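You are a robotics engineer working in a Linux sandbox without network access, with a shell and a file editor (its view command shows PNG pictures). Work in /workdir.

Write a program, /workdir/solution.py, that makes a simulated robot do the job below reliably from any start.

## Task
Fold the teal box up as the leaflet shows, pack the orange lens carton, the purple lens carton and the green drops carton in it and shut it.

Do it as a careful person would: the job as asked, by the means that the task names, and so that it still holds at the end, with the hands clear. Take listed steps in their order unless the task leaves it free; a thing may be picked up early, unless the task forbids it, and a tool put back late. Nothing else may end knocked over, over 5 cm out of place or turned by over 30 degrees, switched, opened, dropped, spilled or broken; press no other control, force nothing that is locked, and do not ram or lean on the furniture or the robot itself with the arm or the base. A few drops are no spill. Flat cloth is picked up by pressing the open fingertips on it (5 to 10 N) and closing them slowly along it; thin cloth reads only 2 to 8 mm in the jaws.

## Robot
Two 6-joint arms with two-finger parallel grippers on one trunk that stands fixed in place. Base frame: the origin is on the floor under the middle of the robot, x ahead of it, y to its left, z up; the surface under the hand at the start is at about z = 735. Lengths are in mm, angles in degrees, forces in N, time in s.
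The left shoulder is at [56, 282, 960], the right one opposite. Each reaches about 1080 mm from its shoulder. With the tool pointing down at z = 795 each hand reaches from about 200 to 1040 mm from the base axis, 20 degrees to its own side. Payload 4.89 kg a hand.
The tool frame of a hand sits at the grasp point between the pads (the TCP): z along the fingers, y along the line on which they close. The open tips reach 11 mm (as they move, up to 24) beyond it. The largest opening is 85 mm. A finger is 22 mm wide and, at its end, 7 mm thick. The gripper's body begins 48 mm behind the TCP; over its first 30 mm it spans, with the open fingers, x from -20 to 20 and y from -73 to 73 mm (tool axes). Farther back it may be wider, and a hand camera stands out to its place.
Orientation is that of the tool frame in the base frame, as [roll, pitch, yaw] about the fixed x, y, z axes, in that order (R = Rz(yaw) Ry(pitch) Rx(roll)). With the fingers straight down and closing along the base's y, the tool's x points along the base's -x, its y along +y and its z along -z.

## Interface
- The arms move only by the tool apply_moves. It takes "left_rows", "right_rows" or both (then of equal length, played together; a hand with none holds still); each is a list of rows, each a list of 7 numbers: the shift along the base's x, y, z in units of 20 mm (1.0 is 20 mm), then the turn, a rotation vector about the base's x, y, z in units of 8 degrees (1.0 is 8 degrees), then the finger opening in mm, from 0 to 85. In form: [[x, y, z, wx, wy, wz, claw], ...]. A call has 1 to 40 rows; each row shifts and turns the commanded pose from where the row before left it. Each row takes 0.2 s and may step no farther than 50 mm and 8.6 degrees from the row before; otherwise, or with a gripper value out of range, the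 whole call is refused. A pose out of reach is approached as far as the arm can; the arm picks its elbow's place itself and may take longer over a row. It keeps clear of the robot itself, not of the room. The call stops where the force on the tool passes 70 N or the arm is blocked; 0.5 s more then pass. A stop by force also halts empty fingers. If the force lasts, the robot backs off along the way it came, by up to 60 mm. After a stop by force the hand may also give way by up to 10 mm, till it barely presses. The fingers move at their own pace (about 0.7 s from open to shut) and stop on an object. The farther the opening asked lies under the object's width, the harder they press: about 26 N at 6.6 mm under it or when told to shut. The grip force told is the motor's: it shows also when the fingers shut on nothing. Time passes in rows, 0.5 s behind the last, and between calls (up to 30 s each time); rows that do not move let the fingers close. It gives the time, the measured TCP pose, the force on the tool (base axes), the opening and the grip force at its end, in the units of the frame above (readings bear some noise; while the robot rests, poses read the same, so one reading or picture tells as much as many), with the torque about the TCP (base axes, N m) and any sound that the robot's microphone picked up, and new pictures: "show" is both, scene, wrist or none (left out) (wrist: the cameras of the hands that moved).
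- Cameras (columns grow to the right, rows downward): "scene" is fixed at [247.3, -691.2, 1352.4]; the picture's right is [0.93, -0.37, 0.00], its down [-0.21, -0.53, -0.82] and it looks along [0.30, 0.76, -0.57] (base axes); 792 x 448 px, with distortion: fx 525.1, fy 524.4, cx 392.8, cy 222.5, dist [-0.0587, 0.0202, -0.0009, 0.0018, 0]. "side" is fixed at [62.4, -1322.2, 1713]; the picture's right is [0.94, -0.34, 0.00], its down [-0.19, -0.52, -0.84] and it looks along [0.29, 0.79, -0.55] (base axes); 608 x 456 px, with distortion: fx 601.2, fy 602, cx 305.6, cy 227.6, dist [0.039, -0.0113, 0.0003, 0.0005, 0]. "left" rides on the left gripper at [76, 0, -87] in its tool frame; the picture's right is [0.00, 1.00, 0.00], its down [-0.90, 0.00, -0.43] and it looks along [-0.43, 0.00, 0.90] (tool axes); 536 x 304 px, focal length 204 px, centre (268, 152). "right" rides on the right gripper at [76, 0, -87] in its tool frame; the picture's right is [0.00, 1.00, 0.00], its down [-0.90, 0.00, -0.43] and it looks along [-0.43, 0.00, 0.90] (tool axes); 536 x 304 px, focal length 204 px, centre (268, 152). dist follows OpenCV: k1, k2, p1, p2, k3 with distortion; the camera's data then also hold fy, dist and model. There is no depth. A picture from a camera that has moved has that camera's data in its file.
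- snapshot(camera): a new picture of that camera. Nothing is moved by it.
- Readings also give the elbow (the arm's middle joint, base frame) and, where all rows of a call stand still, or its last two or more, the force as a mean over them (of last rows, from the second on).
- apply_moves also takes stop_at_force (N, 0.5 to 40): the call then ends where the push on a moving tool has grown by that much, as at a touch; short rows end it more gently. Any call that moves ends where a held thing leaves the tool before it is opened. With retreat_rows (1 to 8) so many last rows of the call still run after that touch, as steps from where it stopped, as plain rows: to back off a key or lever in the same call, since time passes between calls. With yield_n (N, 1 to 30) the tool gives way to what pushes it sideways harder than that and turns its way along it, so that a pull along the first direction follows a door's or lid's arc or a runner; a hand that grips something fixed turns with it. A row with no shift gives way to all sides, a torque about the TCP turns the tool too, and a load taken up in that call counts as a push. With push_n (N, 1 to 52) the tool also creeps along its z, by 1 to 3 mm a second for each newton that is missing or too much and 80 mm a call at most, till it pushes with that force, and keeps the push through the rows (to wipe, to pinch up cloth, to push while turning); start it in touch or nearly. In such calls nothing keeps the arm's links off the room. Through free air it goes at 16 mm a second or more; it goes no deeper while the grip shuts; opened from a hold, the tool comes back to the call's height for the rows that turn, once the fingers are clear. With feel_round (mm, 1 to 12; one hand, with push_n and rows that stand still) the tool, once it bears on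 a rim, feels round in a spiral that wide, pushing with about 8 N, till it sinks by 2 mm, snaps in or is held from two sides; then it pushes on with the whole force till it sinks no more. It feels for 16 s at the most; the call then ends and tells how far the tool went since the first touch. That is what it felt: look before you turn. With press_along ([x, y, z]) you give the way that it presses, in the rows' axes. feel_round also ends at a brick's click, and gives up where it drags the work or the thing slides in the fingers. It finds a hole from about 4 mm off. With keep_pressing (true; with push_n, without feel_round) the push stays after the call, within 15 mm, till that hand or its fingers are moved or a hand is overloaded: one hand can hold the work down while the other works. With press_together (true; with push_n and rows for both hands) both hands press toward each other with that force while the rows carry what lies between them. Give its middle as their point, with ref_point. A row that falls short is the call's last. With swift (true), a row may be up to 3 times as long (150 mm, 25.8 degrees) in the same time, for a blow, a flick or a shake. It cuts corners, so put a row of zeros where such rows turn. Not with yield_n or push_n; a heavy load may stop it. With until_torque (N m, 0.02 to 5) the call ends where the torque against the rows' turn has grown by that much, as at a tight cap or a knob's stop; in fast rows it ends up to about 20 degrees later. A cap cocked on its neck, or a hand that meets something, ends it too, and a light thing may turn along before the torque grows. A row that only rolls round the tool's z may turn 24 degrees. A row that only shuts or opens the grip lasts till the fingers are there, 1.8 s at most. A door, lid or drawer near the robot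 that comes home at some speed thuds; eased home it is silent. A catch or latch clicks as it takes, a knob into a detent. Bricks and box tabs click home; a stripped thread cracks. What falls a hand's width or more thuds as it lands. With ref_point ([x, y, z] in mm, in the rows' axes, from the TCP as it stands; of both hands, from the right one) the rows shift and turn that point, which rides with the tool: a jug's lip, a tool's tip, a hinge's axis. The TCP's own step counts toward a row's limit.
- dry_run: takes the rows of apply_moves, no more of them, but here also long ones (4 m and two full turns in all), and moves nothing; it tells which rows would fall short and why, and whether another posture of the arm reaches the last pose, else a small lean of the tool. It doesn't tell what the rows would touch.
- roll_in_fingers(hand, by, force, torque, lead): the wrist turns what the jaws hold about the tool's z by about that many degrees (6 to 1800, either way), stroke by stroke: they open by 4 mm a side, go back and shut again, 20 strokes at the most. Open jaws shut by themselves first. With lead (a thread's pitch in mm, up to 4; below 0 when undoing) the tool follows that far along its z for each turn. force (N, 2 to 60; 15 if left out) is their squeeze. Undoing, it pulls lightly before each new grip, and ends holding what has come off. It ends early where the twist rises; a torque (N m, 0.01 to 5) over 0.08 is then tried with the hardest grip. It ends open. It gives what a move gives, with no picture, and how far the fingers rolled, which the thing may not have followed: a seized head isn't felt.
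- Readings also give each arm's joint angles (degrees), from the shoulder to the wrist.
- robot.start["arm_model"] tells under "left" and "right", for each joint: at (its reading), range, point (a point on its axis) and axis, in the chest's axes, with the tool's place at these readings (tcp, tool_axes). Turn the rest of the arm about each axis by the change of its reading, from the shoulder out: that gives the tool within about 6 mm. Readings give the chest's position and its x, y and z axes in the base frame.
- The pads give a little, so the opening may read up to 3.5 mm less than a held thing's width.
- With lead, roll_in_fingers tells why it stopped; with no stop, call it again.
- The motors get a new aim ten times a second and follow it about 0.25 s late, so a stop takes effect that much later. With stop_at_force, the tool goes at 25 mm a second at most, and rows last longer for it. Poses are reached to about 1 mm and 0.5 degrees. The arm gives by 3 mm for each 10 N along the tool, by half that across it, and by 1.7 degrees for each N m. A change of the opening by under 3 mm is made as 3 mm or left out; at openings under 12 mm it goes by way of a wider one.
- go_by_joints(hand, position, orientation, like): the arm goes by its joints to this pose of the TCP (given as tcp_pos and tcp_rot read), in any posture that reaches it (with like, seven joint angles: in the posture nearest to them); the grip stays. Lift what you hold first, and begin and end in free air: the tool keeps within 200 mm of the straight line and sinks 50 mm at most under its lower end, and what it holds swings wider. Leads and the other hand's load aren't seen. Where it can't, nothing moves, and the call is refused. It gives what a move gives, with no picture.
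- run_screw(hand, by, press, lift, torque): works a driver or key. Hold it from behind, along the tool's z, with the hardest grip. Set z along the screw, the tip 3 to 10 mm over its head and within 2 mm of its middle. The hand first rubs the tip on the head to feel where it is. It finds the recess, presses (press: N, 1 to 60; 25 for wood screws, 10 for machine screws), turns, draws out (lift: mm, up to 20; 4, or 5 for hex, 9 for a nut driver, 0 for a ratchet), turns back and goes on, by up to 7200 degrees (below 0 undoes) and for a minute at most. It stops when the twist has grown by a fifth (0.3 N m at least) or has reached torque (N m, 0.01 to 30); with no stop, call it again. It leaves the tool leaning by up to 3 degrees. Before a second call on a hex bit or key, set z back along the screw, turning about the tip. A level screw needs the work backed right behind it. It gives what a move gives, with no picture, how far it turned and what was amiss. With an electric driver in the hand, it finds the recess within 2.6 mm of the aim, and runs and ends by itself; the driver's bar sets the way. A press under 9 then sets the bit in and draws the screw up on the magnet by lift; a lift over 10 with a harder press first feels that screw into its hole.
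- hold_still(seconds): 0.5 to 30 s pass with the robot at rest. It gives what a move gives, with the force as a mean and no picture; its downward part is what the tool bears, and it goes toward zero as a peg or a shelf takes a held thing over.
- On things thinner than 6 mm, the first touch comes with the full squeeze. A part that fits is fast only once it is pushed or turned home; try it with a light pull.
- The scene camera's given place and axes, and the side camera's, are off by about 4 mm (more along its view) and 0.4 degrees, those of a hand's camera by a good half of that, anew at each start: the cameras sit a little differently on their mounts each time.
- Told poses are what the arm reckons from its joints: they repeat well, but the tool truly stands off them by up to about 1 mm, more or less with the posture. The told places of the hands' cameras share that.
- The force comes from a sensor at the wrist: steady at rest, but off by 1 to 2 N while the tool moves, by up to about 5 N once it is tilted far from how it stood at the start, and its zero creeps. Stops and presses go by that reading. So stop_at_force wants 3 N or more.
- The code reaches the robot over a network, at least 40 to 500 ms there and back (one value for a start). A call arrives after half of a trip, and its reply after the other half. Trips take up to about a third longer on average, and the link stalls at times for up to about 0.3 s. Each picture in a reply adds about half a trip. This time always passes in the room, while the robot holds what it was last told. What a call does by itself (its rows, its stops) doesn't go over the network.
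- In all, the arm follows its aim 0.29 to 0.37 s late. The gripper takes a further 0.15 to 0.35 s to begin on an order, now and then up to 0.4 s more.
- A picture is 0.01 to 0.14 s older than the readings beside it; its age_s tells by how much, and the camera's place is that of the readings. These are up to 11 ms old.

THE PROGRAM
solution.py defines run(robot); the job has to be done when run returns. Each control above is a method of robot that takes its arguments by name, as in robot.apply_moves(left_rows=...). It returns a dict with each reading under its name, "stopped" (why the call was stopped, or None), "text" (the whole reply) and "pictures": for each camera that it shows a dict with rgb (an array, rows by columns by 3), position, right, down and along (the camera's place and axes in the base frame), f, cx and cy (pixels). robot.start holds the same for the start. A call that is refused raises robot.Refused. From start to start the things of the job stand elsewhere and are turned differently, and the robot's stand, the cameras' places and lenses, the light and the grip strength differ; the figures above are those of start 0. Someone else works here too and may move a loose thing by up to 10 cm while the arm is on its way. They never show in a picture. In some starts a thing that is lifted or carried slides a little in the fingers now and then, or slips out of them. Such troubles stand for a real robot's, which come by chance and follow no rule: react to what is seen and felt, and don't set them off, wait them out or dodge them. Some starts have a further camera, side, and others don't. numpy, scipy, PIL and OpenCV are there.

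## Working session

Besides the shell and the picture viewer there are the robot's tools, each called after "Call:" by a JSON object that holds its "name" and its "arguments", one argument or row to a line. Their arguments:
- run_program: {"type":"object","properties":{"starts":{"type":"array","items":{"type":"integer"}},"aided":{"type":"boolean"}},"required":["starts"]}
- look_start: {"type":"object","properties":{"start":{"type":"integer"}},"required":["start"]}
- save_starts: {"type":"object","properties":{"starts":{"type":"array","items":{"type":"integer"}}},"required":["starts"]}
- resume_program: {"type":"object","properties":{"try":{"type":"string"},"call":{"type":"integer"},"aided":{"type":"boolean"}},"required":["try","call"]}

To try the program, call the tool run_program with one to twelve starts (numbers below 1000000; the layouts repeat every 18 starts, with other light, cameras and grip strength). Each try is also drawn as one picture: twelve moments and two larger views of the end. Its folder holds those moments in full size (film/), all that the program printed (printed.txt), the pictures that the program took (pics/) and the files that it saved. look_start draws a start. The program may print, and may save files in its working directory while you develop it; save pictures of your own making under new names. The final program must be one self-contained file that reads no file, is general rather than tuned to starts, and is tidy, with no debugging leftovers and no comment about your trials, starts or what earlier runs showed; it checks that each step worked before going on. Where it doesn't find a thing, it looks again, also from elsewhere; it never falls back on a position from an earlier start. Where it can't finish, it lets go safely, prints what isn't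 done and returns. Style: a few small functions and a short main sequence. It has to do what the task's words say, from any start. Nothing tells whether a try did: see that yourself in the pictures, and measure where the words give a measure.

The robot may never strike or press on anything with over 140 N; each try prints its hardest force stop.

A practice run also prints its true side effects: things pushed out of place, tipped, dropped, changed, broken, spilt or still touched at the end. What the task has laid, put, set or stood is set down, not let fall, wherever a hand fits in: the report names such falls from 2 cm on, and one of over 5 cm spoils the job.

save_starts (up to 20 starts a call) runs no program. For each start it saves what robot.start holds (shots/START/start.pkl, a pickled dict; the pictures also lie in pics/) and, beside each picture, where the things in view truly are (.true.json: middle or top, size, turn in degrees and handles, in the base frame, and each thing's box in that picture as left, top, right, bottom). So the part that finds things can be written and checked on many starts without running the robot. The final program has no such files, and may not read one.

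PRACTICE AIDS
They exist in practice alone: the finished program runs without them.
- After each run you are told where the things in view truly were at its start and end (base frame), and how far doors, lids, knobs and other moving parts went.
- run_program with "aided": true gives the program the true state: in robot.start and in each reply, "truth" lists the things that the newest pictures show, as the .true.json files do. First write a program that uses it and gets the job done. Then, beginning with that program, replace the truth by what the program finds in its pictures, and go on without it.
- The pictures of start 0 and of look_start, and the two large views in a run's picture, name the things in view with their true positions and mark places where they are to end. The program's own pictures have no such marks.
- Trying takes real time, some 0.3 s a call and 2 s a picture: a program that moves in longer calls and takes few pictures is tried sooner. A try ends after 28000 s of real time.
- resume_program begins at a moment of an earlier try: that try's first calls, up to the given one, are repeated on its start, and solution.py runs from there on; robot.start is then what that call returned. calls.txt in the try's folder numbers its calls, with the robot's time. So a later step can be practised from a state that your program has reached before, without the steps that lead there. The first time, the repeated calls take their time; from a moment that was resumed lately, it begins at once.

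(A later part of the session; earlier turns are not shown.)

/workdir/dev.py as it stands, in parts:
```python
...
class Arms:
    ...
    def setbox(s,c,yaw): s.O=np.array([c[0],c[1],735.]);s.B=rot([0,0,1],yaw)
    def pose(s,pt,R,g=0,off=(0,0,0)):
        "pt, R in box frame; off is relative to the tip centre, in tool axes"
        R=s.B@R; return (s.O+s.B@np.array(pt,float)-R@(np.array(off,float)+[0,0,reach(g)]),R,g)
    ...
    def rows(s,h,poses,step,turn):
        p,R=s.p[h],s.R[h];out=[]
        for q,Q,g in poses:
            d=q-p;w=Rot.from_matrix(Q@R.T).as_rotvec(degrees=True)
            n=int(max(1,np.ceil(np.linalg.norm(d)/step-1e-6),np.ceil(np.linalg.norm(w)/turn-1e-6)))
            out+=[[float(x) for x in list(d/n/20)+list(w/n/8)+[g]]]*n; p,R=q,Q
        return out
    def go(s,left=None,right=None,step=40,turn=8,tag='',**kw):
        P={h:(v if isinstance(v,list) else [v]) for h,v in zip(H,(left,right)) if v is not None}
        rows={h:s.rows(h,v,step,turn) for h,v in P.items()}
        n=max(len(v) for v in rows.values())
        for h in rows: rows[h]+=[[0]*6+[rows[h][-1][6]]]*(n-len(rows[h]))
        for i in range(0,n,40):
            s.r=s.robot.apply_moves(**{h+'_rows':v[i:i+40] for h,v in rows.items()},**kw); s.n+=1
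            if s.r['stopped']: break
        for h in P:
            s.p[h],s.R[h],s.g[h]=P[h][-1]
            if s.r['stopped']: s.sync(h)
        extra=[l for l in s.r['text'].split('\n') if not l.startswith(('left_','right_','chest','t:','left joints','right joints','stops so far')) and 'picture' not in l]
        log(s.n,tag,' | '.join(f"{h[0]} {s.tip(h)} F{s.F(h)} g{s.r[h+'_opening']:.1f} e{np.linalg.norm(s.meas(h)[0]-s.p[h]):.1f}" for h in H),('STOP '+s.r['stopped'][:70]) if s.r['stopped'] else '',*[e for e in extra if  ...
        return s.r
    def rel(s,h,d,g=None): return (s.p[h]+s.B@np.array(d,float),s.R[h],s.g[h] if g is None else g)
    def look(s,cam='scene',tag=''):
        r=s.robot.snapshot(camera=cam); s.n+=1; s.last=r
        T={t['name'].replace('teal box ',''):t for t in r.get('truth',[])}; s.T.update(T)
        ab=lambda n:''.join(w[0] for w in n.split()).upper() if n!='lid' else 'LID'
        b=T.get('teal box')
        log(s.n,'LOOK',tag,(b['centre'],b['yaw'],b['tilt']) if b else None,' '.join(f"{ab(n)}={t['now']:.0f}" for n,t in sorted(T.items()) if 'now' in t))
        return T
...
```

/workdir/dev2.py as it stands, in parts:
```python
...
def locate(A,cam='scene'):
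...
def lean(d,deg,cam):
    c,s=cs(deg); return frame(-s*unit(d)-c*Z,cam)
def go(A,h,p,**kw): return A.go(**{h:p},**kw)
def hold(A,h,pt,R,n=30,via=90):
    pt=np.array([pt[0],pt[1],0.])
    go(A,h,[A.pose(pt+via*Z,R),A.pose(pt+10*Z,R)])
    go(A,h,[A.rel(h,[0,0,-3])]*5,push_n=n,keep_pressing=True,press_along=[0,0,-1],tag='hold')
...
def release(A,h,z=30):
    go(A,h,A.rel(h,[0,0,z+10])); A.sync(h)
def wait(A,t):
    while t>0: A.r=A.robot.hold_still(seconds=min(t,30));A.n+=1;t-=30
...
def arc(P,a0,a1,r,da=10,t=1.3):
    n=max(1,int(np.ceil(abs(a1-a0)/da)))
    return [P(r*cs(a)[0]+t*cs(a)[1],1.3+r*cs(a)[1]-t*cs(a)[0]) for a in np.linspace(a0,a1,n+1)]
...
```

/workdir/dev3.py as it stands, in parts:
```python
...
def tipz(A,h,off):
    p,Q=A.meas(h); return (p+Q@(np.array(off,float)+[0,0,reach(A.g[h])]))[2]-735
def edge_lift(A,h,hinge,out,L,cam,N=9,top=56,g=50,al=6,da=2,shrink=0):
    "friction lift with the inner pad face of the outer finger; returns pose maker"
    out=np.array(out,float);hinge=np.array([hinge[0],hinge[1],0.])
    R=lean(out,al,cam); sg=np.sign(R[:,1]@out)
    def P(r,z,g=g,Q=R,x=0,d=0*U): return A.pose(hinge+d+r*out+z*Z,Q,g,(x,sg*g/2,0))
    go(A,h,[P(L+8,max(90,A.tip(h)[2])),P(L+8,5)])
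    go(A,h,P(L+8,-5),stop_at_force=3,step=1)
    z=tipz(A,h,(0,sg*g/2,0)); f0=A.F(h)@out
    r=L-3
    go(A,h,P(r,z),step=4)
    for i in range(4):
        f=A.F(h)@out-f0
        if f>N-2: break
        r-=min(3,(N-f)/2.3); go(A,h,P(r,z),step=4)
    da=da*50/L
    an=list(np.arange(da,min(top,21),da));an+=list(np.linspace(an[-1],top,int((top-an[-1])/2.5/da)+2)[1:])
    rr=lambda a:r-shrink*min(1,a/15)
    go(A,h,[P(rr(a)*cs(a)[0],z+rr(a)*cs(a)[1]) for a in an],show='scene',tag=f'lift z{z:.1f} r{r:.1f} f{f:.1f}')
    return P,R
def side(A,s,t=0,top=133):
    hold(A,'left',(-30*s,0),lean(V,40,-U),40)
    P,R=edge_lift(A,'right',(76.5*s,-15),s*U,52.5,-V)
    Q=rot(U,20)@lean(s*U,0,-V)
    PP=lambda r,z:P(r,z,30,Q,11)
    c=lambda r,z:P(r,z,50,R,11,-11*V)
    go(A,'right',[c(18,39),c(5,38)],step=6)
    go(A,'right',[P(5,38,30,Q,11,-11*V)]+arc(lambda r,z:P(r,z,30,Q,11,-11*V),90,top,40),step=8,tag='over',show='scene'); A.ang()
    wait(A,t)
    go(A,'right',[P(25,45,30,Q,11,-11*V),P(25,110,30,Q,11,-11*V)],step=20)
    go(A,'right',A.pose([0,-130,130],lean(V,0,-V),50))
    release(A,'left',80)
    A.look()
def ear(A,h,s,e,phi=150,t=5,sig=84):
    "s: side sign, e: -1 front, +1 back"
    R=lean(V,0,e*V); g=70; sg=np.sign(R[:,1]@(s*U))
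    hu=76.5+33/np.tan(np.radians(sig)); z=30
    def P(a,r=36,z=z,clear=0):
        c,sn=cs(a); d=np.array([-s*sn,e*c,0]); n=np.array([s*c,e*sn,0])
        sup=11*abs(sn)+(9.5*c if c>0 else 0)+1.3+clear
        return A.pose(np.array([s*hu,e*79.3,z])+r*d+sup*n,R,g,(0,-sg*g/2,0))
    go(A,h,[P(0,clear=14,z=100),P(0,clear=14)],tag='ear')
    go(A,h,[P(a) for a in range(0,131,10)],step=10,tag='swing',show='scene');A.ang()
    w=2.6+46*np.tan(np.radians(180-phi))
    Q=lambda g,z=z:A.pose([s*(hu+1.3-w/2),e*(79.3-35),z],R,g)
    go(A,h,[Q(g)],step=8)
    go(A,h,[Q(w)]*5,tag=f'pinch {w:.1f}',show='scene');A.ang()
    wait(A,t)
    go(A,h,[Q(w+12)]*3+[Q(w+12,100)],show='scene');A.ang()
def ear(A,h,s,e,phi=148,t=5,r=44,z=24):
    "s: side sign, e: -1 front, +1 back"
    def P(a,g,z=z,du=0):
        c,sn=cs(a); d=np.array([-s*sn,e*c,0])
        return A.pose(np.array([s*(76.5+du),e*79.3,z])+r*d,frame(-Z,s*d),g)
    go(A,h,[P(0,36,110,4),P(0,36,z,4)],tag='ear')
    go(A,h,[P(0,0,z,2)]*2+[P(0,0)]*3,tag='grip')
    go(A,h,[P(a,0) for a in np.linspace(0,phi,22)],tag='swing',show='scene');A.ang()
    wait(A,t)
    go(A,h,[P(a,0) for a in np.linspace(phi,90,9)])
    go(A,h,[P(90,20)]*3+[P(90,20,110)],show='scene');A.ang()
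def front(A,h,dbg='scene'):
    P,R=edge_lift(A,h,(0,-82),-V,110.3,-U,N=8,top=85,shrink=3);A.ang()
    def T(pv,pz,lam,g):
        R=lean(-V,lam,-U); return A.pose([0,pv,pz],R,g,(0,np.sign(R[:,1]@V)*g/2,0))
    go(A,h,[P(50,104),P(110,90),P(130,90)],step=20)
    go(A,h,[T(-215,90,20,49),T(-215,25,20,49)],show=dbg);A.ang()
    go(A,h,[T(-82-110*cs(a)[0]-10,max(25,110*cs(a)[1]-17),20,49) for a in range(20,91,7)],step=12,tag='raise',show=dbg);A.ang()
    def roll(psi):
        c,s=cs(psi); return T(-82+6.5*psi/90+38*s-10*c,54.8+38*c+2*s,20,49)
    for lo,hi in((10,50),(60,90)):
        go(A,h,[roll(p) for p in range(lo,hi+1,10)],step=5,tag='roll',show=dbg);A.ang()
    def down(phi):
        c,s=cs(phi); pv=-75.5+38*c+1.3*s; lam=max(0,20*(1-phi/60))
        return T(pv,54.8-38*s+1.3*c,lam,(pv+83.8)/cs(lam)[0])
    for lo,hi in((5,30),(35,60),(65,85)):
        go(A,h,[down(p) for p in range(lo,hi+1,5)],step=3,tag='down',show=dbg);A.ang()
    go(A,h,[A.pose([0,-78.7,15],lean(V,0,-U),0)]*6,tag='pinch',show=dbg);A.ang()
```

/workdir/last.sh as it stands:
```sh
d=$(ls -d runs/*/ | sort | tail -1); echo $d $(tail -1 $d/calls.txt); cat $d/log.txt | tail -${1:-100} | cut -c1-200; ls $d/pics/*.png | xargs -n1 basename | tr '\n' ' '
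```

```bash
cd /workdir && python3 - <<'E'
s=open('dev3.py').read()
a=s.index('def side(');b=s.index('def ear(')
s=s[:a]+'''def side(A,s,t=0,top=133):
    hold(A,'left',(-30*s,0),lean(V,40,-U),40)
    P,R=edge_lift(A,'right',(76.5*s,-15),s*U,52.5,-V,top=84)
    Q=rot(U,20)@lean(s*U,0,-V)
    c=lambda r,z:P(r,z,50,R,11,-11*V)
    q=lambda r,z:P(r,z,14,Q,-11,11*V)
    go(A,'right',[c(-1,44),c(-6,41)],step=4,tag='past')
    go(A,'right',[q(-6,41)]*4+arc(q,105,top,40,da=5),step=8,tag='over',show='both'); A.ang()
    wait(A,t)
    go(A,'right',arc(q,top,110,42)+[q(15,50),q(15,110)],step=20)
    go(A,'right',A.pose([0,-130,130],lean(V,0,-V),50))
    release(A,'left',80)
    A.look()
'''+s[b:]
open('dev3.py','w').write(s)
E
cat > solution.py <<'E'
import sys; sys.path.insert(0,'/workdir')
from dev3 import *
def run(robot):
    A=Arms(robot); A.setbox([469,70],0.7)
    A.go(right=A.pose([100,-200,150],lean(V,0,-V)))
    side(A,1,8,153)
    side(A,-1,8,158)
E
```

```text
(no output)
```

Call:
{"name": "resume_program", "arguments": {
  "try": "015_start2",
  "call": 14,
  "aided": true
}}

```text
start 2: the program ran to its end; ended at 105 s after 28 calls; force stops 0; side effects: none; picture: runs/024_start2/film.png
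truly, at the start (base frame, mm): teal box middle [452.0, 145.0, 736.0], turned 1.0 degrees; orange lens carton middle [559.0, -322.0, 744.0], turned 42.0 degrees; teal box inside top [452.0, 146.0, 738.0], turned 1.0 degrees; purple lens carton middle [389.0, -286.0, 744.0], turned -69.0 degrees; green drops carton middle [567.0, -116.0, 744.0], turned -111.0 degrees; teal box right side middle [556.0, 146.0, 736.0], turned to -0.0 degrees (shut 90.0, open 0.0); teal box right back ear middle [554.0, 253.0, 736.0], turned to 0.0 degrees (shut 90.0, open 0.0); teal box back wall middle [451.0, 253.0, 736.0], turned to -0.0 degrees (shut 90.0, open 0.0); teal box right front ear middle [557.0, 38.0, 736.0], turned to -0.0 degrees (shut 90.0, open 0.0); teal box right lid wing middle [543.0, 360.0, 736.0], turned to 0.0 degrees (shut 90.0, open 0.0); box leaflet middle [813.0, 43.0, 868.0], turned -85.0 degrees; teal box front wall middle [454.0, 36.0, 736.0], turned to -0.0 degrees (shut 90.0, open 0.0); teal box lid middle [450.0, 356.0, 736.0], turned to 0.0 degrees (shut 90.0, open 0.0); teal box wall top middle [454.0, 6.0, 736.0], turned to -0.0 degrees (shut 90.0, open 0.0); teal box left side middle [349.0, 144.0, 736.0], turned to -0.0 degrees (shut 90.0, open 0.0); teal box left back ear middle [348.0, 251.0, 736.0], turned to 0.0 degrees (shut 90.0, open 0.0)
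truly, at the end (base frame, mm): teal box middle [470.0, 70.0, 736.0], turned 1.0 degrees; orange lens carton middle [559.0, -322.0, 744.0], turned 42.0 degrees; teal box inside top [470.0, 72.0, 738.0], turned 1.0 degrees; purple lens carton middle [381.0, -430.0, 744.0], turned -90.0 degrees; green drops carton middle [471.0, -431.0, 744.0], turned -90.0 degrees; teal box right side middle [548.0, 72.0, 763.0], turned to 86.8 degrees (shut 90.0, open 0.0); teal box right back ear middle [553.0, 179.0, 763.0], turned to -13.0 degrees (shut 90.0, open 0.0); teal box back wall middle [468.0, 179.0, 737.0], turned to 0.0 degrees (shut 90.0, open 0.0); teal box wall top middle [472.0, -68.0, 737.0], turned to 0.0 degrees (shut 90.0, open 0.0); teal box front wall middle [472.0, -38.0, 737.0], turned to 0.0 degrees (shut 90.0, open 0.0); teal box right front ear middle [556.0, -35.0, 763.0], turned to -12.9 degrees (shut 90.0, open 0.0); teal box inner wall middle [473.0, -97.0, 737.0], turned to -0.0 degrees (shut 90.0, open 0.0); teal box left side middle [367.0, 69.0, 737.0], turned to 0.1 degrees (shut 90.0, open 0.0); teal box left front ear middle [369.0, -39.0, 737.0], turned to 0.0 degrees (shut 90.0, open 0.0); teal box left back ear middle [365.0, 176.0, 737.0], turned to 0.2 degrees (shut 90.0, open 0.0); teal box lid middle [467.0, 282.0, 737.0], turned to -0.0 degrees (shut 90.0, open 0.0)
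truly, parts that move: teal box right side turns from 90 (shut) to 0 (open) degrees: -0 at the start, -0 to 146.8 on the way, 86.8 at the end; teal box right back ear turns from 90 (shut) to 0 (open) degrees: 0 at the start, -27.9 to 0.1 on the way, -13 at the end; teal box back wall turns from 90 (shut) to 0 (open) degrees: -0 at the start, -0 to 0.2 on the way, 0 at the end; teal box right front ear turns from 90 (shut) to 0 (open) degrees: -0 at the start, -27.9 to 0.1 on the way, -12.9 at the end; teal box right lid wing turns from 90 (shut) to 0 (open) degrees: 0 at the start, 0 to 0.3 on the way, 0.3 at the end; teal box front wall turns from 90 (shut) to 0 (open) degrees: -0 at the start, -0 to -0 on the way, 0 at the end; teal box lid turns from 90 (shut) to 0 (open) degrees: 0 at the start, -0.2 to 0 on the way, -0 at the end; teal box wall top turns from 90 (shut) to 0 (open) degrees: -0 at the start, -0 to -0 on the way, 0 at the end
```

```bash
cd /workdir && sh last.sh
```

```text
runs/024_start2/ 42 104.8 s snapshot
1  l [  2.9 168.9 103.2] F[-0.1  0.1 -0.4] g0.0 e0.5 | r [ 100.5 -199.5  150.1] F[-0.2 -0.4 -0.2] g0.0 e0.7 
2  l [-30.   -0.1  10. ] F[ 1.8 -0.9 -1.1] g0.0 e0.1 | r [ 100.5 -199.7  150.3] F[-0.5 -0.5  0.3] g0.0 e0.7 
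3 hold l [-30.   -0.2   5.3] F[-4.6 -1.7 39.4] g0.0 e2.0 | r [ 100.  -199.7  150.6] F[-0.5 -0.3 -0.2] g0.0 e0.7 
4  l [-30.   -0.2   5.3] F[-5.1 -1.8 40.3] g0.0 e2.0 | r [112.1 -14.7   7.5] F[-0.3 -0.3  0.5] g50.3 e0.4 
5  l [-29.9  -0.2   5.3] F[-4.2 -1.6 39.8] g0.0 e2.0 | r [111.7 -14.7   3.4] F[-0.8 -0.4  0.6] g50.3 e0.0 STOP stopped in row 7 (right hand): the force on the tool changed by as muc
6  l [-29.9  -0.2   5.3] F[-4.5 -1.7 39.5] g0.0 e2.0 | r [103.4 -15.5   3.5] F[ 4.7 -1.   0.3] g51.2 e2.2 
7  l [-29.9  -0.2   5.3] F[-4.6 -1.1 40.1] g0.0 e2.0 | r [103.2 -15.5   3.6] F[ 7.  -0.8 -0.5] g51.7 e3.4 
8 lift z0.7 r48.0 f7.8 l [-29.9  -0.2   5.3] F[-3.9 -1.4 39.1] g0.0 e2.0 | r [ 60.  -15.3  55.1] F[ 5.1 -4.5  8.5] g51.7 e4.8 
9 past l [-29.9  -0.2   5.3] F[-4.6 -1.4 39.9] g0.0 e2.0 | r [ 46.9 -14.4  44.4] F[ 2.4 -0.7  3.3] g51.2 e1.4 
10 over l [-29.8  -0.2   5.3] F[-4.  -1.3 39. ] g0.0 e2.0 | r [ 41.  -13.7  24.7] F[11.  -0.3 14. ] g16.0 e9.9 
     ([469.0, 70.0, 736.0], 1.0, 0) RBE=-18 RFE=-18 RS=144
12  l [-29.9  -0.1   5.3] F[-3.9 -1.4 39.1] g0.0 e2.0 | r [ 53.8 -13.1  36.2] F[0.7 1.5 0.6] g14.5 e0.0 STOP stopped in row 6 (right hand): the held thing left the tool; the comma
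13  l [-29.8  -0.1   5.3] F[-4.1 -1.4 39.4] g0.0 e2.0 | r [   1.1 -129.8  130.4] F[-0.1  0.7  0.1] g50.0 e1.2 
14  l [-29.6   0.9  82. ] F[ 1.   0.3 -1.3] g0.0 e15.0 | r [   1.6 -129.9  130.2] F[ 0.5 -0.2 -0.6] g50.0 e1.6 
15 LOOK  ([469.0, 70.0, 736.0], 1.0, 0) BW=0 FW=0 IW=-0 LBE=0 LFE=0 LS=0 LID=-0 RBE=-13 RFE=-13 RS=87 WT=0
16  l [29.9 -0.6 10.3] F[ 0.8 -0.8 -0.6] g0.0 e0.7 | r [   1.4 -130.   130.4] F[-0.2 -0.3  0.5] g50.0 e1.5 
17 hold l [29.8 -0.7  5.2] F[-5.7 -1.6 39.8] g0.0 e2.1 | r [   0.8 -129.8  130.5] F[ 0.1  0.3 -0.2] g50.0 e1.0 
18  l [29.9 -0.7  5.2] F[-5.6 -1.7 40.2] g0.0 e2.1 | r [-111.3  -15.1    7.3] F[-0.1  0.5  0.1] g50.0 e1.0 
19  l [30.  -0.8  5.2] F[-5.  -1.3 39.6] g0.0 e2.1 | r [-111.3  -15.7    3.1] F[0.4 0.1 0.6] g50.0 e0.0 STOP stopped in row 7 (right hand): the force on the tool changed by as muc
20  l [30.1 -0.7  5.2] F[-5.  -1.6 39.3] g0.0 e2.1 | r [-103.   -14.5    3.2] F[-7.  -0.   1.5] g51.2 e1.8 
21 lift z0.5 r49.5 f7.4 l [30.9 -0.5  5.2] F[-3.8 -1.7 39.4] g0.0 e2.3 | r [-56.5 -14.7  52.6] F[-0.3 -0.3 -0.2] g50.0 e0.5 
22 past l [30.9 -0.5  5.2] F[-3.5 -1.5 39. ] g0.0 e2.3 | r [-45.2 -14.8  42.8] F[-0.3  0.2 -0.1] g50.0 e1.0 
23 over l [31.1 -0.5  5.2] F[-3.3 -1.4 39.6] g0.0 e2.3 | r [-32.8 -14.9  13.2] F[-1.4  1.   0.6] g13.9 e0.8 
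     ([470.0, 70.0, 736.0], 1.0, 0) RBE=-13 RFE=-13 RS=87
25  l [31.3 -0.4  5.2] F[-1.3 -1.4 38.7] g0.0 e2.4 | r [-84.1 -14.5 105.3] F[-1.   1.1  0. ] g13.9 e1.1 
26  l [31.3 -0.4  5.2] F[-1.9 -1.5 39.1] g0.0 e2.4 | r [  -0.6 -130.5  129.9] F[-0.1  0.1  0. ] g50.0 e0.8 
27  l [29.5 -0.5 81.4] F[ 0.8  0.2 -0.9] g0.0 e15.7 | r [   1.  -130.   129.6] F[-0.4  0.5  0. ] g50.0 e1.2 
28 LOOK  ([470.0, 70.0, 736.0], 1.0, 0) BW=0 FW=0 IW=-0 LBE=0 LFE=0 LS=0 LID=-0 RBE=-13 RFE=-13 RS=87 WT=0
021_scene.png 031_scene.png 033_right.png 033_scene.png 040_scene.png 047_scene.png 049_right.png 049_scene.png 056_scene.png 
```

```bash
cd /workdir && grep -h -o "held thing left[^\"]*" -r runs/02[34]* | head -3; python3 - <<'E'
s=open('dev.py').read()
s=s.replace("r['stopped'][:70]","r['stopped'][:170]")
s=s.replace("""        return s.r
    def rel""","""        if s.r['stopped'] and 'held thing left' in s.r['stopped'] and len(P)==1:
            import re
            h=list(P)[0]; k=i+int(re.search(r'row (\\d+)',s.r['stopped']).group(1))
            rest=[q for q,e in zip(P[h],s.ends) if e>k] or P[h][-1:]
            return s.go(**{h:rest},step=step,turn=turn,tag=tag+' again',**kw)
        return s.r
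    def rel""")
s=s.replace("p,R=s.p[h],s.R[h];out=[]","p,R=s.p[h],s.R[h];out=[];s.ends=[]").replace("]]*n; p,R=q,Q","]]*n; p,R=q,Q; s.ends.append(len(out))")
open('dev.py','w').write(s)
s=open('dev3.py').read()
s=s.replace("-V,top=84)","-V,top=84,N=10,shrink=1.5)").replace("rr=lambda a:r-shrink*min(1,a/15)","rr=lambda a:r-shrink*min(1,a/15)+(0 if L>60 else 3*np.clip((a-35)/30,0,1))")
s=s.replace("tag='over',show='both'","tag='over',show='scene'")
open('dev3.py','w').write(s)
E
sed -i 's/cut -c1-200/cut -c1-290/' last.sh
cat > solution.py <<'E'
import sys; sys.path.insert(0,'/workdir')
from dev3 import *
def run(robot):
    A=Arms(robot); A.setbox([469,70],0.7)
    A.go(right=A.pose([100,-200,150],lean(V,0,-V)))
    side(A,1,8,156)
    side(A,-1,8,160)
    locate(A)
    hold(A,'left',(0,110),lean(V,40,-U),20)
    ear(A,'right',1,-1,146,5)
    ear(A,'right',-1,-1,150,5)
    release(A,'left',40)
    hold(A,'left',(0,50),lean(V,45,-U),35,via=40)
    front(A,'right')
    A.look('right')
    A.go(right=[A.rel('right',[0,0,0],30)]*3+[A.rel('right',[0,0,80],30)])
    A.look()
    A.look('side')
E
```

```text
held thing left the tool; the comma
held thing left the tool; the comma
```

Call:
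{"name": "resume_program", "arguments": {
  "try": "015_start2",
  "call": 14,
  "aided": true
}}

```text
start 2: the program ran to its end; ended at 196 s after 67 calls; force stops 0; side effects: parcel is still touched; picture: runs/025_start2/film.png
truly, at the start (base frame, mm): teal box middle [452.0, 145.0, 736.0], turned 1.0 degrees; orange lens carton middle [559.0, -322.0, 744.0], turned 42.0 degrees; teal box inside top [452.0, 146.0, 738.0], turned 1.0 degrees; purple lens carton middle [389.0, -286.0, 744.0], turned -69.0 degrees; green drops carton middle [567.0, -116.0, 744.0], turned -111.0 degrees; teal box right side middle [556.0, 146.0, 736.0], turned to -0.0 degrees (shut 90.0, open 0.0); teal box right back ear middle [554.0, 253.0, 736.0], turned to 0.0 degrees (shut 90.0, open 0.0); teal box back wall middle [451.0, 253.0, 736.0], turned to -0.0 degrees (shut 90.0, open 0.0); teal box right front ear middle [557.0, 38.0, 736.0], turned to -0.0 degrees (shut 90.0, open 0.0); teal box right lid wing middle [543.0, 360.0, 736.0], turned to 0.0 degrees (shut 90.0, open 0.0); box leaflet middle [813.0, 43.0, 868.0], turned -85.0 degrees; teal box front wall middle [454.0, 36.0, 736.0], turned to -0.0 degrees (shut 90.0, open 0.0); teal box lid middle [450.0, 356.0, 736.0], turned to 0.0 degrees (shut 90.0, open 0.0); teal box wall top middle [454.0, 6.0, 736.0], turned to -0.0 degrees (shut 90.0, open 0.0); teal box left side middle [349.0, 144.0, 736.0], turned to -0.0 degrees (shut 90.0, open 0.0); teal box left back ear middle [348.0, 251.0, 736.0], turned to 0.0 degrees (shut 90.0, open 0.0)
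truly, at the end (base frame, mm): teal box middle [473.0, 71.0, 736.0], turned 1.0 degrees; orange lens carton middle [559.0, -322.0, 744.0], turned 42.0 degrees; teal box inside top [473.0, 73.0, 738.0], turned 1.0 degrees; purple lens carton middle [381.0, -430.0, 744.0], turned -90.0 degrees; green drops carton middle [471.0, -431.0, 744.0], turned -90.0 degrees; teal box back wall middle [472.0, 179.0, 737.0], turned to 0.4 degrees (shut 90.0, open 0.0); teal box right back ear middle [561.0, 177.0, 763.0], turned to -24.8 degrees (shut 90.0, open 0.0); teal box left back ear middle [375.0, 172.0, 760.0], turned to -35.8 degrees (shut 90.0, open 0.0); teal box right side middle [550.0, 72.0, 763.0], turned to 89.9 degrees (shut 90.0, open 0.0); teal box right front ear middle [522.0, -9.0, 763.0], turned to 85.0 degrees (shut 90.0, open 0.0); teal box left side middle [393.0, 70.0, 763.0], turned to 82.4 degrees (shut 90.0, open 0.0); teal box front wall middle [475.0, -37.0, 738.0], turned to 3.7 degrees (shut 90.0, open 0.0); teal box wall top middle [475.0, -67.0, 740.0], turned to 2.2 degrees (shut 90.0, open 0.0); teal box left front ear middle [378.0, -32.0, 760.0], turned to -36.4 degrees (shut 90.0, open 0.0); teal box inner wall middle [476.0, -96.0, 743.0], turned to -1.5 degrees (shut 90.0, open 0.0); teal box lid middle [471.0, 282.0, 737.0], turned to -0.5 degrees (shut 90.0, open 0.0)
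truly, parts that move: teal box right side turns from 90 (shut) to 0 (open) degrees: -0 at the start, -0 to 152.4 on the way, 89.9 at the end; teal box right back ear turns from 90 (shut) to 0 (open) degrees: 0 at the start, -50 to 0.1 on the way, -24.8 at the end; teal box back wall turns from 90 (shut) to 0 (open) degrees: -0 at the start, -0.1 to 0.4 on the way, 0.4 at the end; teal box right front ear turns from 90 (shut) to 0 (open) degrees: -0 at the start, -50.1 to 145.6 on the way, 85 at the end; teal box right lid wing turns from 90 (shut) to 0 (open) degrees: 0 at the start, 0 to 0.3 on the way, 0.2 at the end; teal box front wall turns from 90 (shut) to 0 (open) degrees: -0 at the start, -0 to 3.7 on the way, 3.7 at the end; teal box lid turns from 90 (shut) to 0 (open) degrees: 0 at the start, -0.5 to 0.4 on the way, -0.5 at the end; teal box wall top turns from 90 (shut) to 0 (open) degrees: -0 at the start, -0 to 2.2 on the way, 2.2 at the end
```

```bash
cd /workdir && sh last.sh | grep -v '^[0-9]*  l'
```

```text
runs/025_start2/ 81 196.4 s snapshot
3 hold l [-29.4  -0.2   5.3] F[-4.4 -0.6 39.2] g0.0 e2.1 | r [ 100.  -199.9  150.5] F[-0.5 -0.3  0. ] g0.0 e0.5 
8 lift z0.6 r47.9 f9.2 l [-29.3  -0.1   5.3] F[-4.3 -0.8 39.1] g0.0 e2.1 | r [ 59.5 -14.8  55.4] F[ 4.2 -2.1  6.5] g51.7 e3.7 
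9 past l [-29.3  -0.1   5.3] F[-4.1 -0.5 39.4] g0.0 e2.1 | r [ 47.  -14.4  44.1] F[ 2.2 -0.4  2.3] g50.8 e1.5 
10 over l [-29.3  -0.1   5.3] F[-3.8 -0.6 38.8] g0.0 e2.1 | r [ 40.1 -13.5  24.2] F[10.8 -1.4 17.7] g16.0 e11.0 
     ([469.0, 69.0, 736.0], 1.0, 0) RBE=-22 RFE=-22 RS=145
13  again l [-29.2  -0.1   5.3] F[-4.3 -0.6 39.4] g0.0 e2.1 | r [ 85.1 -13.8 105.6] F[-1.   0.9 -0.1] g13.9 e1.1 
16 LOOK  ([469.0, 70.0, 736.0], 1.0, 0) BW=0 FW=0 IW=-0 LBE=0 LFE=0 LS=0 LID=-0 RBE=-25 RFE=-25 RS=87 WT=0
18 hold l [29.1 -0.2  5.1] F[-6.1 -2.1 39.3] g0.0 e2.3 | r [   0.7 -130.   129.6] F[-0.8  0.2 -0.1] g50.0 e0.8 
23 lift z0.7 r48.0 f9.1 l [31.4 -0.2  5.3] F[-2.1 -2.4 40.9] g0.0 e2.4 | r [-58.4 -14.9  55.3] F[-5.1  0.4  5.9] g51.2 e3.0 
24 past l [31.3 -0.1  5.3] F[-2.  -2.5 40.8] g0.0 e2.4 | r [-47.1 -15.1  45.2] F[-3.5  1.5  3.1] g50.8 e2.0 
25 over l [31.6 -0.1  5.3] F[-0.4 -1.9 39.2] g0.0 e2.5 | r [-36.6 -14.8  22. ] F[-17.4  -0.9  25.3] g16.8 e10.2 
     ([471.0, 70.0, 736.0], 1.0, 0) LBE=-32 LFE=-32 LS=149 RBE=-25 RFE=-25 RS=87
28  again l [31.8 -0.1  5.3] F[-0.4 -1.4 39.8] g0.0 e2.7 | r [-85.1 -14.7 106.2] F[-0.9  1.1  0.1] g13.6 e0.7 
31 LOOK  ([472.0, 70.0, 736.0], 1.0, 0) BW=0 FW=0 IW=-0 LBE=-36 LFE=-36 LS=84 LID=-0 RBE=-25 RFE=-25 RS=87 WT=0
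32 LOOK  ([472.0, 70.0, 736.0], 1.0, 0) BW=0 FW=0 IW=-0 LBE=-36 LFE=-36 LS=84 LID=-0 RBE=-25 RFE=-25 RS=87 WT=0
box [471.6  70.6] 1.09
34 hold l [  0.3 109.9   5.5] F[-2.1 -1.8 18.5] g0.0 e1.7 | r [  -3.3 -130.4  130. ] F[-0.2  0.1  0.4] g49.6 e0.2 
35 ear l [  0.4 110.    5.4] F[-3.5 -1.7 22.9] g0.0 e1.8 | r [  80.5 -123.8   24.3] F[-0.1  0.5  0.6] g35.5 e0.7 
36 grip l [  0.4 110.    5.4] F[-2.6 -1.5 21.4] g0.0 e1.8 | r [  76.8 -123.8   24.4] F[-0.4 -2.7  1. ] g2.7 e0.9 
37 swing l [  0.7 109.9   5.4] F[-2.1 -2.1 21.5] g0.0 e1.9 | r [ 51.6 -41.5  24.2] F[-0.7  4.4  1. ] g3.2 e1.4 
     ([472.0, 70.0, 736.0], 1.0, 0) LBE=-36 LS=84 RBE=-25 RFE=146 RS=90
     ([472.0, 70.0, 736.0], 1.0, 0) LBE=-36 LS=84 RBE=-25 RFE=85 RS=90
41 ear l [  1.1 109.9   5.4] F[-1.3 -0.4 17.9] g0.0 e2.0 | r [ -80.4 -122.9   24. ] F[ 0.1 -0.7  0.4] g36.0 e0.4 
42 grip l [  1.2 109.9   5.4] F[-1.5  0.5 21.1] g0.0 e2.0 | r [ -75.9 -123.7   24.2] F[-1.   0.3  0.2] g0.0 e0.7 
43 swing l [  1.2 109.9   5.4] F[-1.6  0.7 20.6] g0.0 e2.0 | r [-54.2 -41.2  24.1] F[-0.4  0.   0.5] g0.0 e0.3 
     ([473.0, 70.0, 737.0], 1.0, 0) LBE=-36 LFE=-38 LS=82 RBE=-25 RFE=85
     ([473.0, 70.0, 737.0], 1.0, 0) LBE=-36 LFE=-38 LS=82 RBE=-25 RFE=85 RS=90
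49 hold l [ 0.  49.7  6.2] F[-4.7 -2.8 34.3] g0.0 e1.1 | r [-31.9 -78.9 110.3] F[-0.2 -0.2  0.3] g20.1 e0.8 
54 lift z0.5 r107.3 f7.8 l [ 0.8 50.8  6.3] F[-3.2 -1.1 34.7] g0.0 e1.6 | r [ -0.1 -65.5 107.3] F[-0.3  0.7  0.4] g50.0 e0.8 
     ([473.0, 71.0, 736.0], 1.0, 0) FW=4 IW=-2 LBE=-36 LFE=-36 LS=82 RBE=-25 RFE=85 RS=90 WT=2
     ([473.0, 71.0, 736.0], 1.0, 0) FW=4 IW=-2 LBE=-36 LFE=-36 LS=82 RBE=-25 RFE=85 RS=90 WT=2
57 raise l [ 1.1 50.8  6.3] F[-2.6 -1.9 34.7] g0.0 e1.7 | r [   0.4 -114.4   85.4] F[-0.8  0.7  0.9] g50.0 e1.1 
     ([473.0, 71.0, 736.0], 1.0, 0) FW=4 IW=-2 LBE=-36 LFE=-36 LS=82 RBE=-25 RFE=85 RS=90 WT=2
58 roll l [ 1.1 50.8  6.3] F[-2.7 -1.3 34.7] g0.0 e1.7 | r [ -0.  -78.4  72.7] F[-0.5  0.9  1.4] g50.0 e0.6 
     ([473.0, 71.0, 736.0], 1.0, 0) FW=4 IW=-2 LBE=-36 LFE=-36 LS=82 RBE=-25 RFE=85 RS=90 WT=2
59 roll l [ 1.2 50.8  6.3] F[-2.5 -1.1 34.1] g0.0 e1.8 | r [ -0.4 -59.7  48.7] F[-0.8  1.5  0.6] g50.0 e1.1 
     ([473.0, 71.0, 736.0], 1.0, 0) FW=4 IW=-2 LBE=-36 LFE=-36 LS=82 RBE=-25 RFE=85 RS=90 WT=2
60 down l [ 1.2 50.8  6.3] F[-2.1 -1.6 34.2] g0.0 e1.8 | r [ -0.2 -61.8  34.3] F[-0.3  1.2  0.6] g44.0 e1.5 
     ([473.0, 71.0, 736.0], 1.0, 0) FW=4 IW=-2 LBE=-36 LFE=-36 LS=82 RBE=-25 RFE=85 RS=90 WT=2
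61 down l [ 1.3 50.8  6.3] F[-2.3 -1.1 34.6] g0.0 e1.8 | r [ -0.2 -68.5  22.8] F[0.3 0.2 0.2] g28.1 e1.2 
     ([473.0, 71.0, 736.0], 1.0, 0) FW=4 IW=-2 LBE=-36 LFE=-36 LS=82 RBE=-25 RFE=85 RS=90 WT=2
62 down l [ 1.3 50.8  6.3] F[-1.9 -1.6 34.1] g0.0 e1.8 | r [  0.1 -76.4  17.5] F[0.5 0.7 0.4] g12.8 e1.1 
     ([473.0, 71.0, 736.0], 1.0, 0) FW=4 IW=-2 LBE=-36 LFE=-36 LS=82 RBE=-25 RFE=85 RS=90 WT=2
63 pinch l [ 1.3 50.8  6.3] F[-2.2 -1.3 34.3] g0.0 e1.8 | r [ -0.  -78.5  15.5] F[-0.2  0.7  0.7] g0.0 e0.6 
     ([473.0, 71.0, 736.0], 1.0, 0) FW=4 IW=-2 LBE=-36 LFE=-36 LS=82 RBE=-25 RFE=85 RS=90 WT=2
64 LOOK  ([473.0, 71.0, 736.0], 1.0, 0) BW=0 FW=4 IW=-2 LBE=-36 LFE=-36 LS=82 LID=-0 RBE=-25 RFE=85 RS=90 WT=2
66 LOOK  ([473.0, 71.0, 736.0], 1.0, 0) BW=0 FW=4 IW=-2 LBE=-36 LFE=-36 LS=82 LID=-0 RBE=-25 RFE=85 RS=90 WT=2
67 LOOK  ([473.0, 71.0, 736.0], 1.0, 0) BW=0 FW=4 IW=-2 LBE=-36 LFE=-36 LS=82 LID=-0 RBE=-25 RFE=85 RS=90 WT=2
021_scene.png 031_scene.png 033_scene.png 041_scene.png 049_scene.png 051_scene.png 059_scene.png 060_scene.png 066_scene.png 070_scene.png 073_scene.png 077_scene.png 085_scene.png 086_scene.png 088_scene.png 089_scene.png 090_scene.png 091_scene.png 092_scene.png 093_scene.png 094_scene.png 095_scene.png 096_right.png 098_scene.png 099_side.png 
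```

```bash
cd /workdir && python3 - <<'E'
s=open('dev3.py').read()
a=s.index('def edge_lift(');b=s.index('def side(')
s=s[:a]+'''def edge_lift(A,h,hinge,out,L,cam,N=9,top=56,g=50,al=5,da=3.5,shrink=0):
    "friction lift with the inner pad face of the outer finger; returns pose maker"
    out=np.array(out,float);hinge=np.array([hinge[0],hinge[1],0.])
    R=lean(out,al,cam); sg=np.sign(R[:,1]@out)
    def P(r,z,g=g,Q=R,x=0,d=0*U): return A.pose(hinge+d+r*out+z*Z,Q,g,(x,sg*g/2,0))
    for k in range(3):
        go(A,h,[P(L+8,max(90,A.tip(h)[2])),P(L+8,5)])
        go(A,h,P(L+8,-5),stop_at_force=3,step=1)
        z=tipz(A,h,(0,sg*g/2,0)); f0=A.F(h)
        r=L-3
        go(A,h,P(r,z-.3),step=4)
        for i in range(4):
            f=(A.F(h)-f0)@out
            if f>N-2: break
            r-=min(3,(N-f)/2.3); go(A,h,P(r,z-.3),step=4)
        d=da*50/L
        an=list(np.arange(d,min(top,21),d));an+=list(np.linspace(an[-1],top,int((top-an[-1])/1.7/d)+2)[1:])
        rr=lambda a:r-shrink*min(1,a/15)+(0 if L>60 else 3*np.clip((a-35)/30,0,1))
        go(A,h,[P(rr(a)*cs(a)[0],z+rr(a)*cs(a)[1]) for a in an],tag=f'lift z{z:.1f} r{r:.1f} f{f:.1f}')
        if np.linalg.norm((A.F(h)-f0))>2.5: break
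        log('RETRY')
    return P,R
'''+s[b:]
s=s.replace("step=8,tag='over',show='scene'); A.ang()\n    wait(A,t)","step=8,tag='over')\n    wait(A,t);A.look()")
s=s.replace("N=8,top=85,shrink=3);A.ang()","N=9,top=70,shrink=2.5)").replace("[P(50,104),P(110,90),P(130,90)]","[P(70,95),P(110,80),P(130,80)]")
s=s.replace("T(-215,90,20,49),T(-215,25,20,49)],show=dbg);A.ang()","T(-215,80,20,49),T(-215,22,20,49)])").replace("max(25,110","max(22,110")
s=s.replace("tag='swing',show='scene');A.ang()\n    wait(A,t)\n    go(A,h,[P(a,0)","tag='swing')\n    wait(A,t)\n    go(A,h,[P(a,0)").replace("[P(90,20,110)],show='scene');A.ang()","[P(90,20,110)])")
open('dev3.py','w').write(s)
E
sed -i 's/8,156/8,144/; s/8,160/8,147/' solution.py
```

```text
(no output)
```

Call:
{"name": "resume_program", "arguments": {
  "try": "015_start2",
  "call": 14,
  "aided": true
}}

```text
start 2: the program ran to its end; ended at 217 s after 81 calls; force stops 0; side effects: parcel is still touched; picture: runs/026_start2/film.png
truly, at the start (base frame, mm): teal box middle [452.0, 145.0, 736.0], turned 1.0 degrees; orange lens carton middle [559.0, -322.0, 744.0], turned 42.0 degrees; teal box inside top [452.0, 146.0, 738.0], turned 1.0 degrees; purple lens carton middle [389.0, -286.0, 744.0], turned -69.0 degrees; green drops carton middle [567.0, -116.0, 744.0], turned -111.0 degrees; teal box right side middle [556.0, 146.0, 736.0], turned to -0.0 degrees (shut 90.0, open 0.0); teal box right back ear middle [554.0, 253.0, 736.0], turned to 0.0 degrees (shut 90.0, open 0.0); teal box back wall middle [451.0, 253.0, 736.0], turned to -0.0 degrees (shut 90.0, open 0.0); teal box right front ear middle [557.0, 38.0, 736.0], turned to -0.0 degrees (shut 90.0, open 0.0); teal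 box right lid wing middle [543.0, 360.0, 736.0], turned to 0.0 degrees (shut 90.0, open 0.0); box leaflet middle [813.0, 43.0, 868.0], turned -85.0 degrees; teal box front wall middle [454.0, 36.0, 736.0], turned to -0.0 degrees (shut 90.0, open 0.0); teal box lid middle [450.0, 356.0, 736.0], turned to 0.0 degrees (shut 90.0, open 0.0); teal box wall top middle [454.0, 6.0, 736.0], turned to -0.0 degrees (shut 90.0, open 0.0); teal box left side middle [349.0, 144.0, 736.0], turned to -0.0 degrees (shut 90.0, open 0.0); teal box left back ear middle [348.0, 251.0, 736.0], turned to 0.0 degrees (shut 90.0, open 0.0)
truly, at the end (base frame, mm): teal box middle [474.0, 71.0, 736.0], turned 1.0 degrees; orange lens carton middle [559.0, -322.0, 744.0], turned 42.0 degrees; teal box inside top [474.0, 72.0, 738.0], turned 1.0 degrees; purple lens carton middle [381.0, -430.0, 744.0], turned -90.0 degrees; green drops carton middle [471.0, -431.0, 744.0], turned -90.0 degrees; teal box back wall middle [471.0, 179.0, 737.0], turned to 0.5 degrees (shut 90.0, open 0.0); teal box inner wall middle [476.0, -18.0, 795.0], turned to 52.2 degrees (shut 90.0, open 0.0); teal box wall top middle [476.0, -43.0, 781.0], turned to 53.5 degrees (shut 90.0, open 0.0); teal box right back ear middle [551.0, 180.0, 763.0], turned to -0.8 degrees (shut 90.0, open 0.0); teal box left back ear middle [388.0, 176.0, 762.0], turned to -10.0 degrees (shut 90.0, open 0.0); teal box front wall middle [476.0, -28.0, 757.0], turned to 51.3 degrees (shut 90.0, open 0.0); teal box left front ear middle [426.0, -10.0, 765.0], turned to 87.6 degrees (shut 90.0, open 0.0); teal box right front ear middle [525.0, -9.0, 766.0], turned to 85.2 degrees (shut 90.0, open 0.0); teal box left side middle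 [395.0, 69.0, 763.0], turned to 85.8 degrees (shut 90.0, open 0.0); teal box right side middle [553.0, 72.0, 763.0], turned to 84.1 degrees (shut 90.0, open 0.0); teal box lid middle [469.0, 282.0, 737.0], turned to -0.6 degrees (shut 90.0, open 0.0)
truly, parts that move: teal box right side turns from 90 (shut) to 0 (open) degrees: -0 at the start, -0 to 141.8 on the way, 84.1 at the end; teal box right back ear turns from 90 (shut) to 0 (open) degrees: 0 at the start, -14.9 to 0.1 on the way, -0.8 at the end; teal box back wall turns from 90 (shut) to 0 (open) degrees: -0 at the start, -0.1 to 0.5 on the way, 0.5 at the end; teal box right front ear turns from 90 (shut) to 0 (open) degrees: -0 at the start, -14.9 to 145.9 on the way, 85.2 at the end; teal box right lid wing turns from 90 (shut) to 0 (open) degrees: 0 at the start, 0 to 0.3 on the way, 0.2 at the end; teal box front wall turns from 90 (shut) to 0 (open) degrees: -0 at the start, -0 to 90.8 on the way, 51.3 at the end; teal box lid turns from 90 (shut) to 0 (open) degrees: 0 at the start, -0.6 to 0.4 on the way, -0.6 at the end; teal box wall top turns from 90 (shut) to 0 (open) degrees: -0 at the start, -0 to 96.2 on the way, 53.5 at the end
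```

```bash
cd /workdir && sh last.sh | grep -v '^[0-9]*  l' | sed 's/ l \[[^|]*| / /'
```

```text
runs/026_start2/ 95 217.2 s snapshot
3 hold r [  99.6 -200.   150.6] F[-0.9 -0.4  0.2] g0.0 e0.7 
8 lift z0.4 r47.5 f11.3 r [ 59.3 -14.9  53.4] F[ 4.2 -1.5  5.3] g51.2 e3.0 
9 past r [ 47.2 -14.8  44.3] F[3.2 0.6 3.1] g51.2 e1.7 
10 over r [ 42.5 -14.   26.6] F[ 8.4 -0.7  9.3] g15.6 e6.2 
12 LOOK  ([469.0, 69.0, 736.0], 1.0, 0) BW=0 FW=0 IW=0 LBE=0 LFE=0 LS=0 LID=-0 RBE=-15 RFE=-15 RS=142 WT=0
14  again r [ 84.3 -14.4 106.1] F[-0.6  1.  -0.6] g13.9 e0.2 
17 LOOK  ([469.0, 70.0, 736.0], 1.0, 0) BW=0 FW=0 IW=-0 LBE=0 LFE=0 LS=0 LID=-0 RBE=-1 RFE=-1 RS=84 WT=0
19 hold r [  -0.2 -130.1  129.8] F[-0.1  0.2  0.2] g50.0 e0.3 
24 lift z0.7 r48.3 f9.0 r [-58.3 -15.9  53.5] F[-4.2 -0.1  3.6] g50.8 e2.0 
25 past r [-46.1 -15.3  43.5] F[-4.2  0.9  3.2] g50.8 e0.7 
26 over r [-40.1 -14.9  24.6] F[-13.8   0.1  17. ] g17.2 e5.3 
28 LOOK  ([471.0, 70.0, 736.0], 1.0, 0) BW=0 FW=0 IW=-0 LBE=-23 LFE=-24 LS=145 LID=-0 RBE=-1 RFE=-1 RS=84 WT=0
30  again r [-83.7 -14.6 105.5] F[-0.7  1.6  0.2] g13.9 e1.1 
33 LOOK  ([471.0, 70.0, 736.0], 1.0, 0) BW=0 FW=0 IW=-0 LBE=-10 LFE=-10 LS=84 LID=-0 RBE=-1 RFE=-1 RS=84 WT=0
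34 LOOK  ([471.0, 70.0, 736.0], 1.0, 0) BW=0 FW=0 IW=-0 LBE=-10 LFE=-10 LS=84 LID=-0 RBE=-1 RFE=-1 RS=84 WT=0
box [471.4  70.2] 1.26
36 hold r [  -2.9 -130.1  129.7] F[-0.3  0.   0.1] g50.0 e0.9 
37 ear r [  81.2 -123.3   23.1] F[-0.7  0.3  0.3] g35.5 e1.1 
38 grip r [  77.5 -122.7   23.8] F[-0.4  0.4  0.4] g2.7 e1.1 
39 swing r [ 52.  -41.9  23.5] F[-1.4  3.8  0.5] g3.2 e1.0 
43 ear r [ -79.3 -123.1   23.9] F[-0.3  0.2  0.7] g36.0 e1.2 
44 grip r [ -76.  -123.8   23.9] F[-1.8  0.   1.3] g3.2 e0.7 
45 swing r [-53.2 -40.2  23.8] F[0.4 5.2 1.6] g3.2 e1.8 
51 hold r [-31.3 -79.7 110.3] F[-0.9  0.   0.2] g20.1 e1.3 
55 lift z0.8 r107.3 f7.1 r [  0.2 -92.8 100.6] F[0.  0.2 0.6] g50.0 e0.9 
RETRY
60 lift z0.8 r106.1 f8.4 r [  -0.2 -165.9    9.6] F[ 1.4 -2.1  0.5] g50.3 e0.0 STOP stopped in row 3 (right hand): the held thing left the tool; the commanded pose is now the measured one
61 lift z0.8 r106.1 f8.4 again r [ -0.2 -92.3 100.1] F[-0.7 -1.1  0.6] g50.0 e0.4 
RETRY
66 lift z1.1 r104.3 f9.9 r [   0.2 -164.5   10.5] F[ 0.7 -2.5  1.1] g50.3 e0.0 STOP stopped in row 3 (right hand): the held thing left the tool; the commanded pose is now the measured one
67 lift z1.1 r104.3 f9.9 again r [ -0.2 -91.7  98.8] F[-0.6 -1.1  0.2] g50.0 e0.3 
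RETRY
70 raise r [   0.1 -114.8   84.4] F[-0.8 -0.1  0.2] g49.6 e0.4 
     ([473.0, 71.0, 736.0], 1.0, 0) FW=82 IW=5 LBE=-10 LFE=89 LS=86 RBE=-1 RFE=88 RS=83 WT=12
71 roll r [  0.5 -78.6  73.3] F[-0.6 -1.   3.5] g50.3 e0.9 
     ([473.0, 71.0, 736.0], 1.0, 0) FW=91 IW=13 LBE=-10 LFE=93 LS=86 RBE=-1 RFE=93 RS=83 WT=34
72 roll r [ -0.1 -60.   50. ] F[-1.  -0.3  4.7] g51.2 e1.3 
     ([473.0, 71.0, 736.0], 1.0, 0) FW=91 IW=15 LBE=-10 LFE=97 LS=86 RBE=-1 RFE=98 RS=86 WT=72
73 down r [ -0.1 -61.2  34.7] F[-0.1  0.6  5. ] g43.5 e1.9 
     ([473.0, 71.0, 736.0], 1.0, 0) FW=91 IW=30 LBE=-10 LFE=94 LS=89 RBE=-1 RFE=94 RS=89 WT=90
74 down r [ -0.4 -69.8  25. ] F[0.8 3.5 0.5] g28.4 e0.0 STOP stopped in row 6 (right hand): the held thing left the tool; the commanded pose is now the measured one
75 down again r [  0.1 -69.7  23.5] F[-0.3  1.7  3.2] g28.4 e0.9 
     ([473.0, 71.0, 736.0], 1.0, 0) FW=89 IW=53 LBE=-10 LFE=90 LS=90 RBE=-1 RFE=90 RS=90 WT=96
76 down r [  0.1 -73.6  20.3] F[-1.6 11.8  7.7] g19.2 e4.6 
     ([474.0, 71.0, 736.0], 1.0, 0) FW=89 IW=77 LBE=-10 LFE=90 LS=90 RBE=-1 RFE=90 RS=90 WT=87
77 pinch r [  0.3 -74.8  20.4] F[-4.6 10.7 14.7] g17.2 e6.5 
     ([474.0, 71.0, 736.0], 1.0, 0) FW=89 IW=87 LBE=-10 LFE=90 LS=90 RBE=-1 RFE=90 RS=90 WT=80
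78 LOOK  ([474.0, 71.0, 736.0], 1.0, 0) BW=0 FW=89 IW=87 LBE=-10 LFE=90 LS=90 LID=-0 RBE=-1 RFE=90 RS=90 WT=80
80 LOOK  ([474.0, 71.0, 736.0], 1.0, 0) BW=0 FW=51 IW=52 LBE=-10 LFE=88 LS=86 LID=-1 RBE=-1 RFE=85 RS=84 WT=54
81 LOOK  ([474.0, 71.0, 736.0], 1.0, 0) BW=0 FW=51 IW=52 LBE=-10 LFE=88 LS=86 LID=-1 RBE=-1 RFE=85 RS=84 WT=54
021_scene.png 038_scene.png 044_scene.png 059_scene.png 065_scene.png 066_scene.png 110_scene.png 111_scene.png 112_scene.png 113_scene.png 114_scene.png 115_scene.png 116_scene.png 117_scene.png 118_right.png 120_scene.png 121_side.png 
```

```bash
cd /workdir && sed -n '86,92p' runs/026_start2/calls.txt; cat > solution.py <<'E'
import sys; sys.path.insert(0,'/workdir')
from dev3 import *
def run(robot):
    A=Arms(robot); A.setbox([473,71],1.2)
    R=lean(V,0,-U); h='right'
    T=lambda g,z:A.pose([0,-83.3+g/2,z],R,g)
    go(A,h,[T(28,z) for z in (20,15,10,5)],step=3,show='scene');A.ang()
    go(A,h,[T(28,7)],step=3,show='scene');A.ang()
    for g in (22,17,13):
        go(A,h,[T(g,7.5)]*3,show='scene');A.ang()
    go(A,h,[A.pose([0,-78.7,8],R,0)]*6,tag='pinch',show='both');A.ang()
    log(A.r['text'])
    A.go(right=[A.rel('right',[0,0,0],24)]*3+[A.rel('right',[0,0,80],24)])
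    A.look()
    A.look('side')
E
```

```text
86 203.4 s apply_moves
87 205.5 s apply_moves
88 208.2 s apply_moves
89 209.1 s apply_moves
90 211.6 s apply_moves
91 213.5 s apply_moves
92 213.6 s snapshot
```

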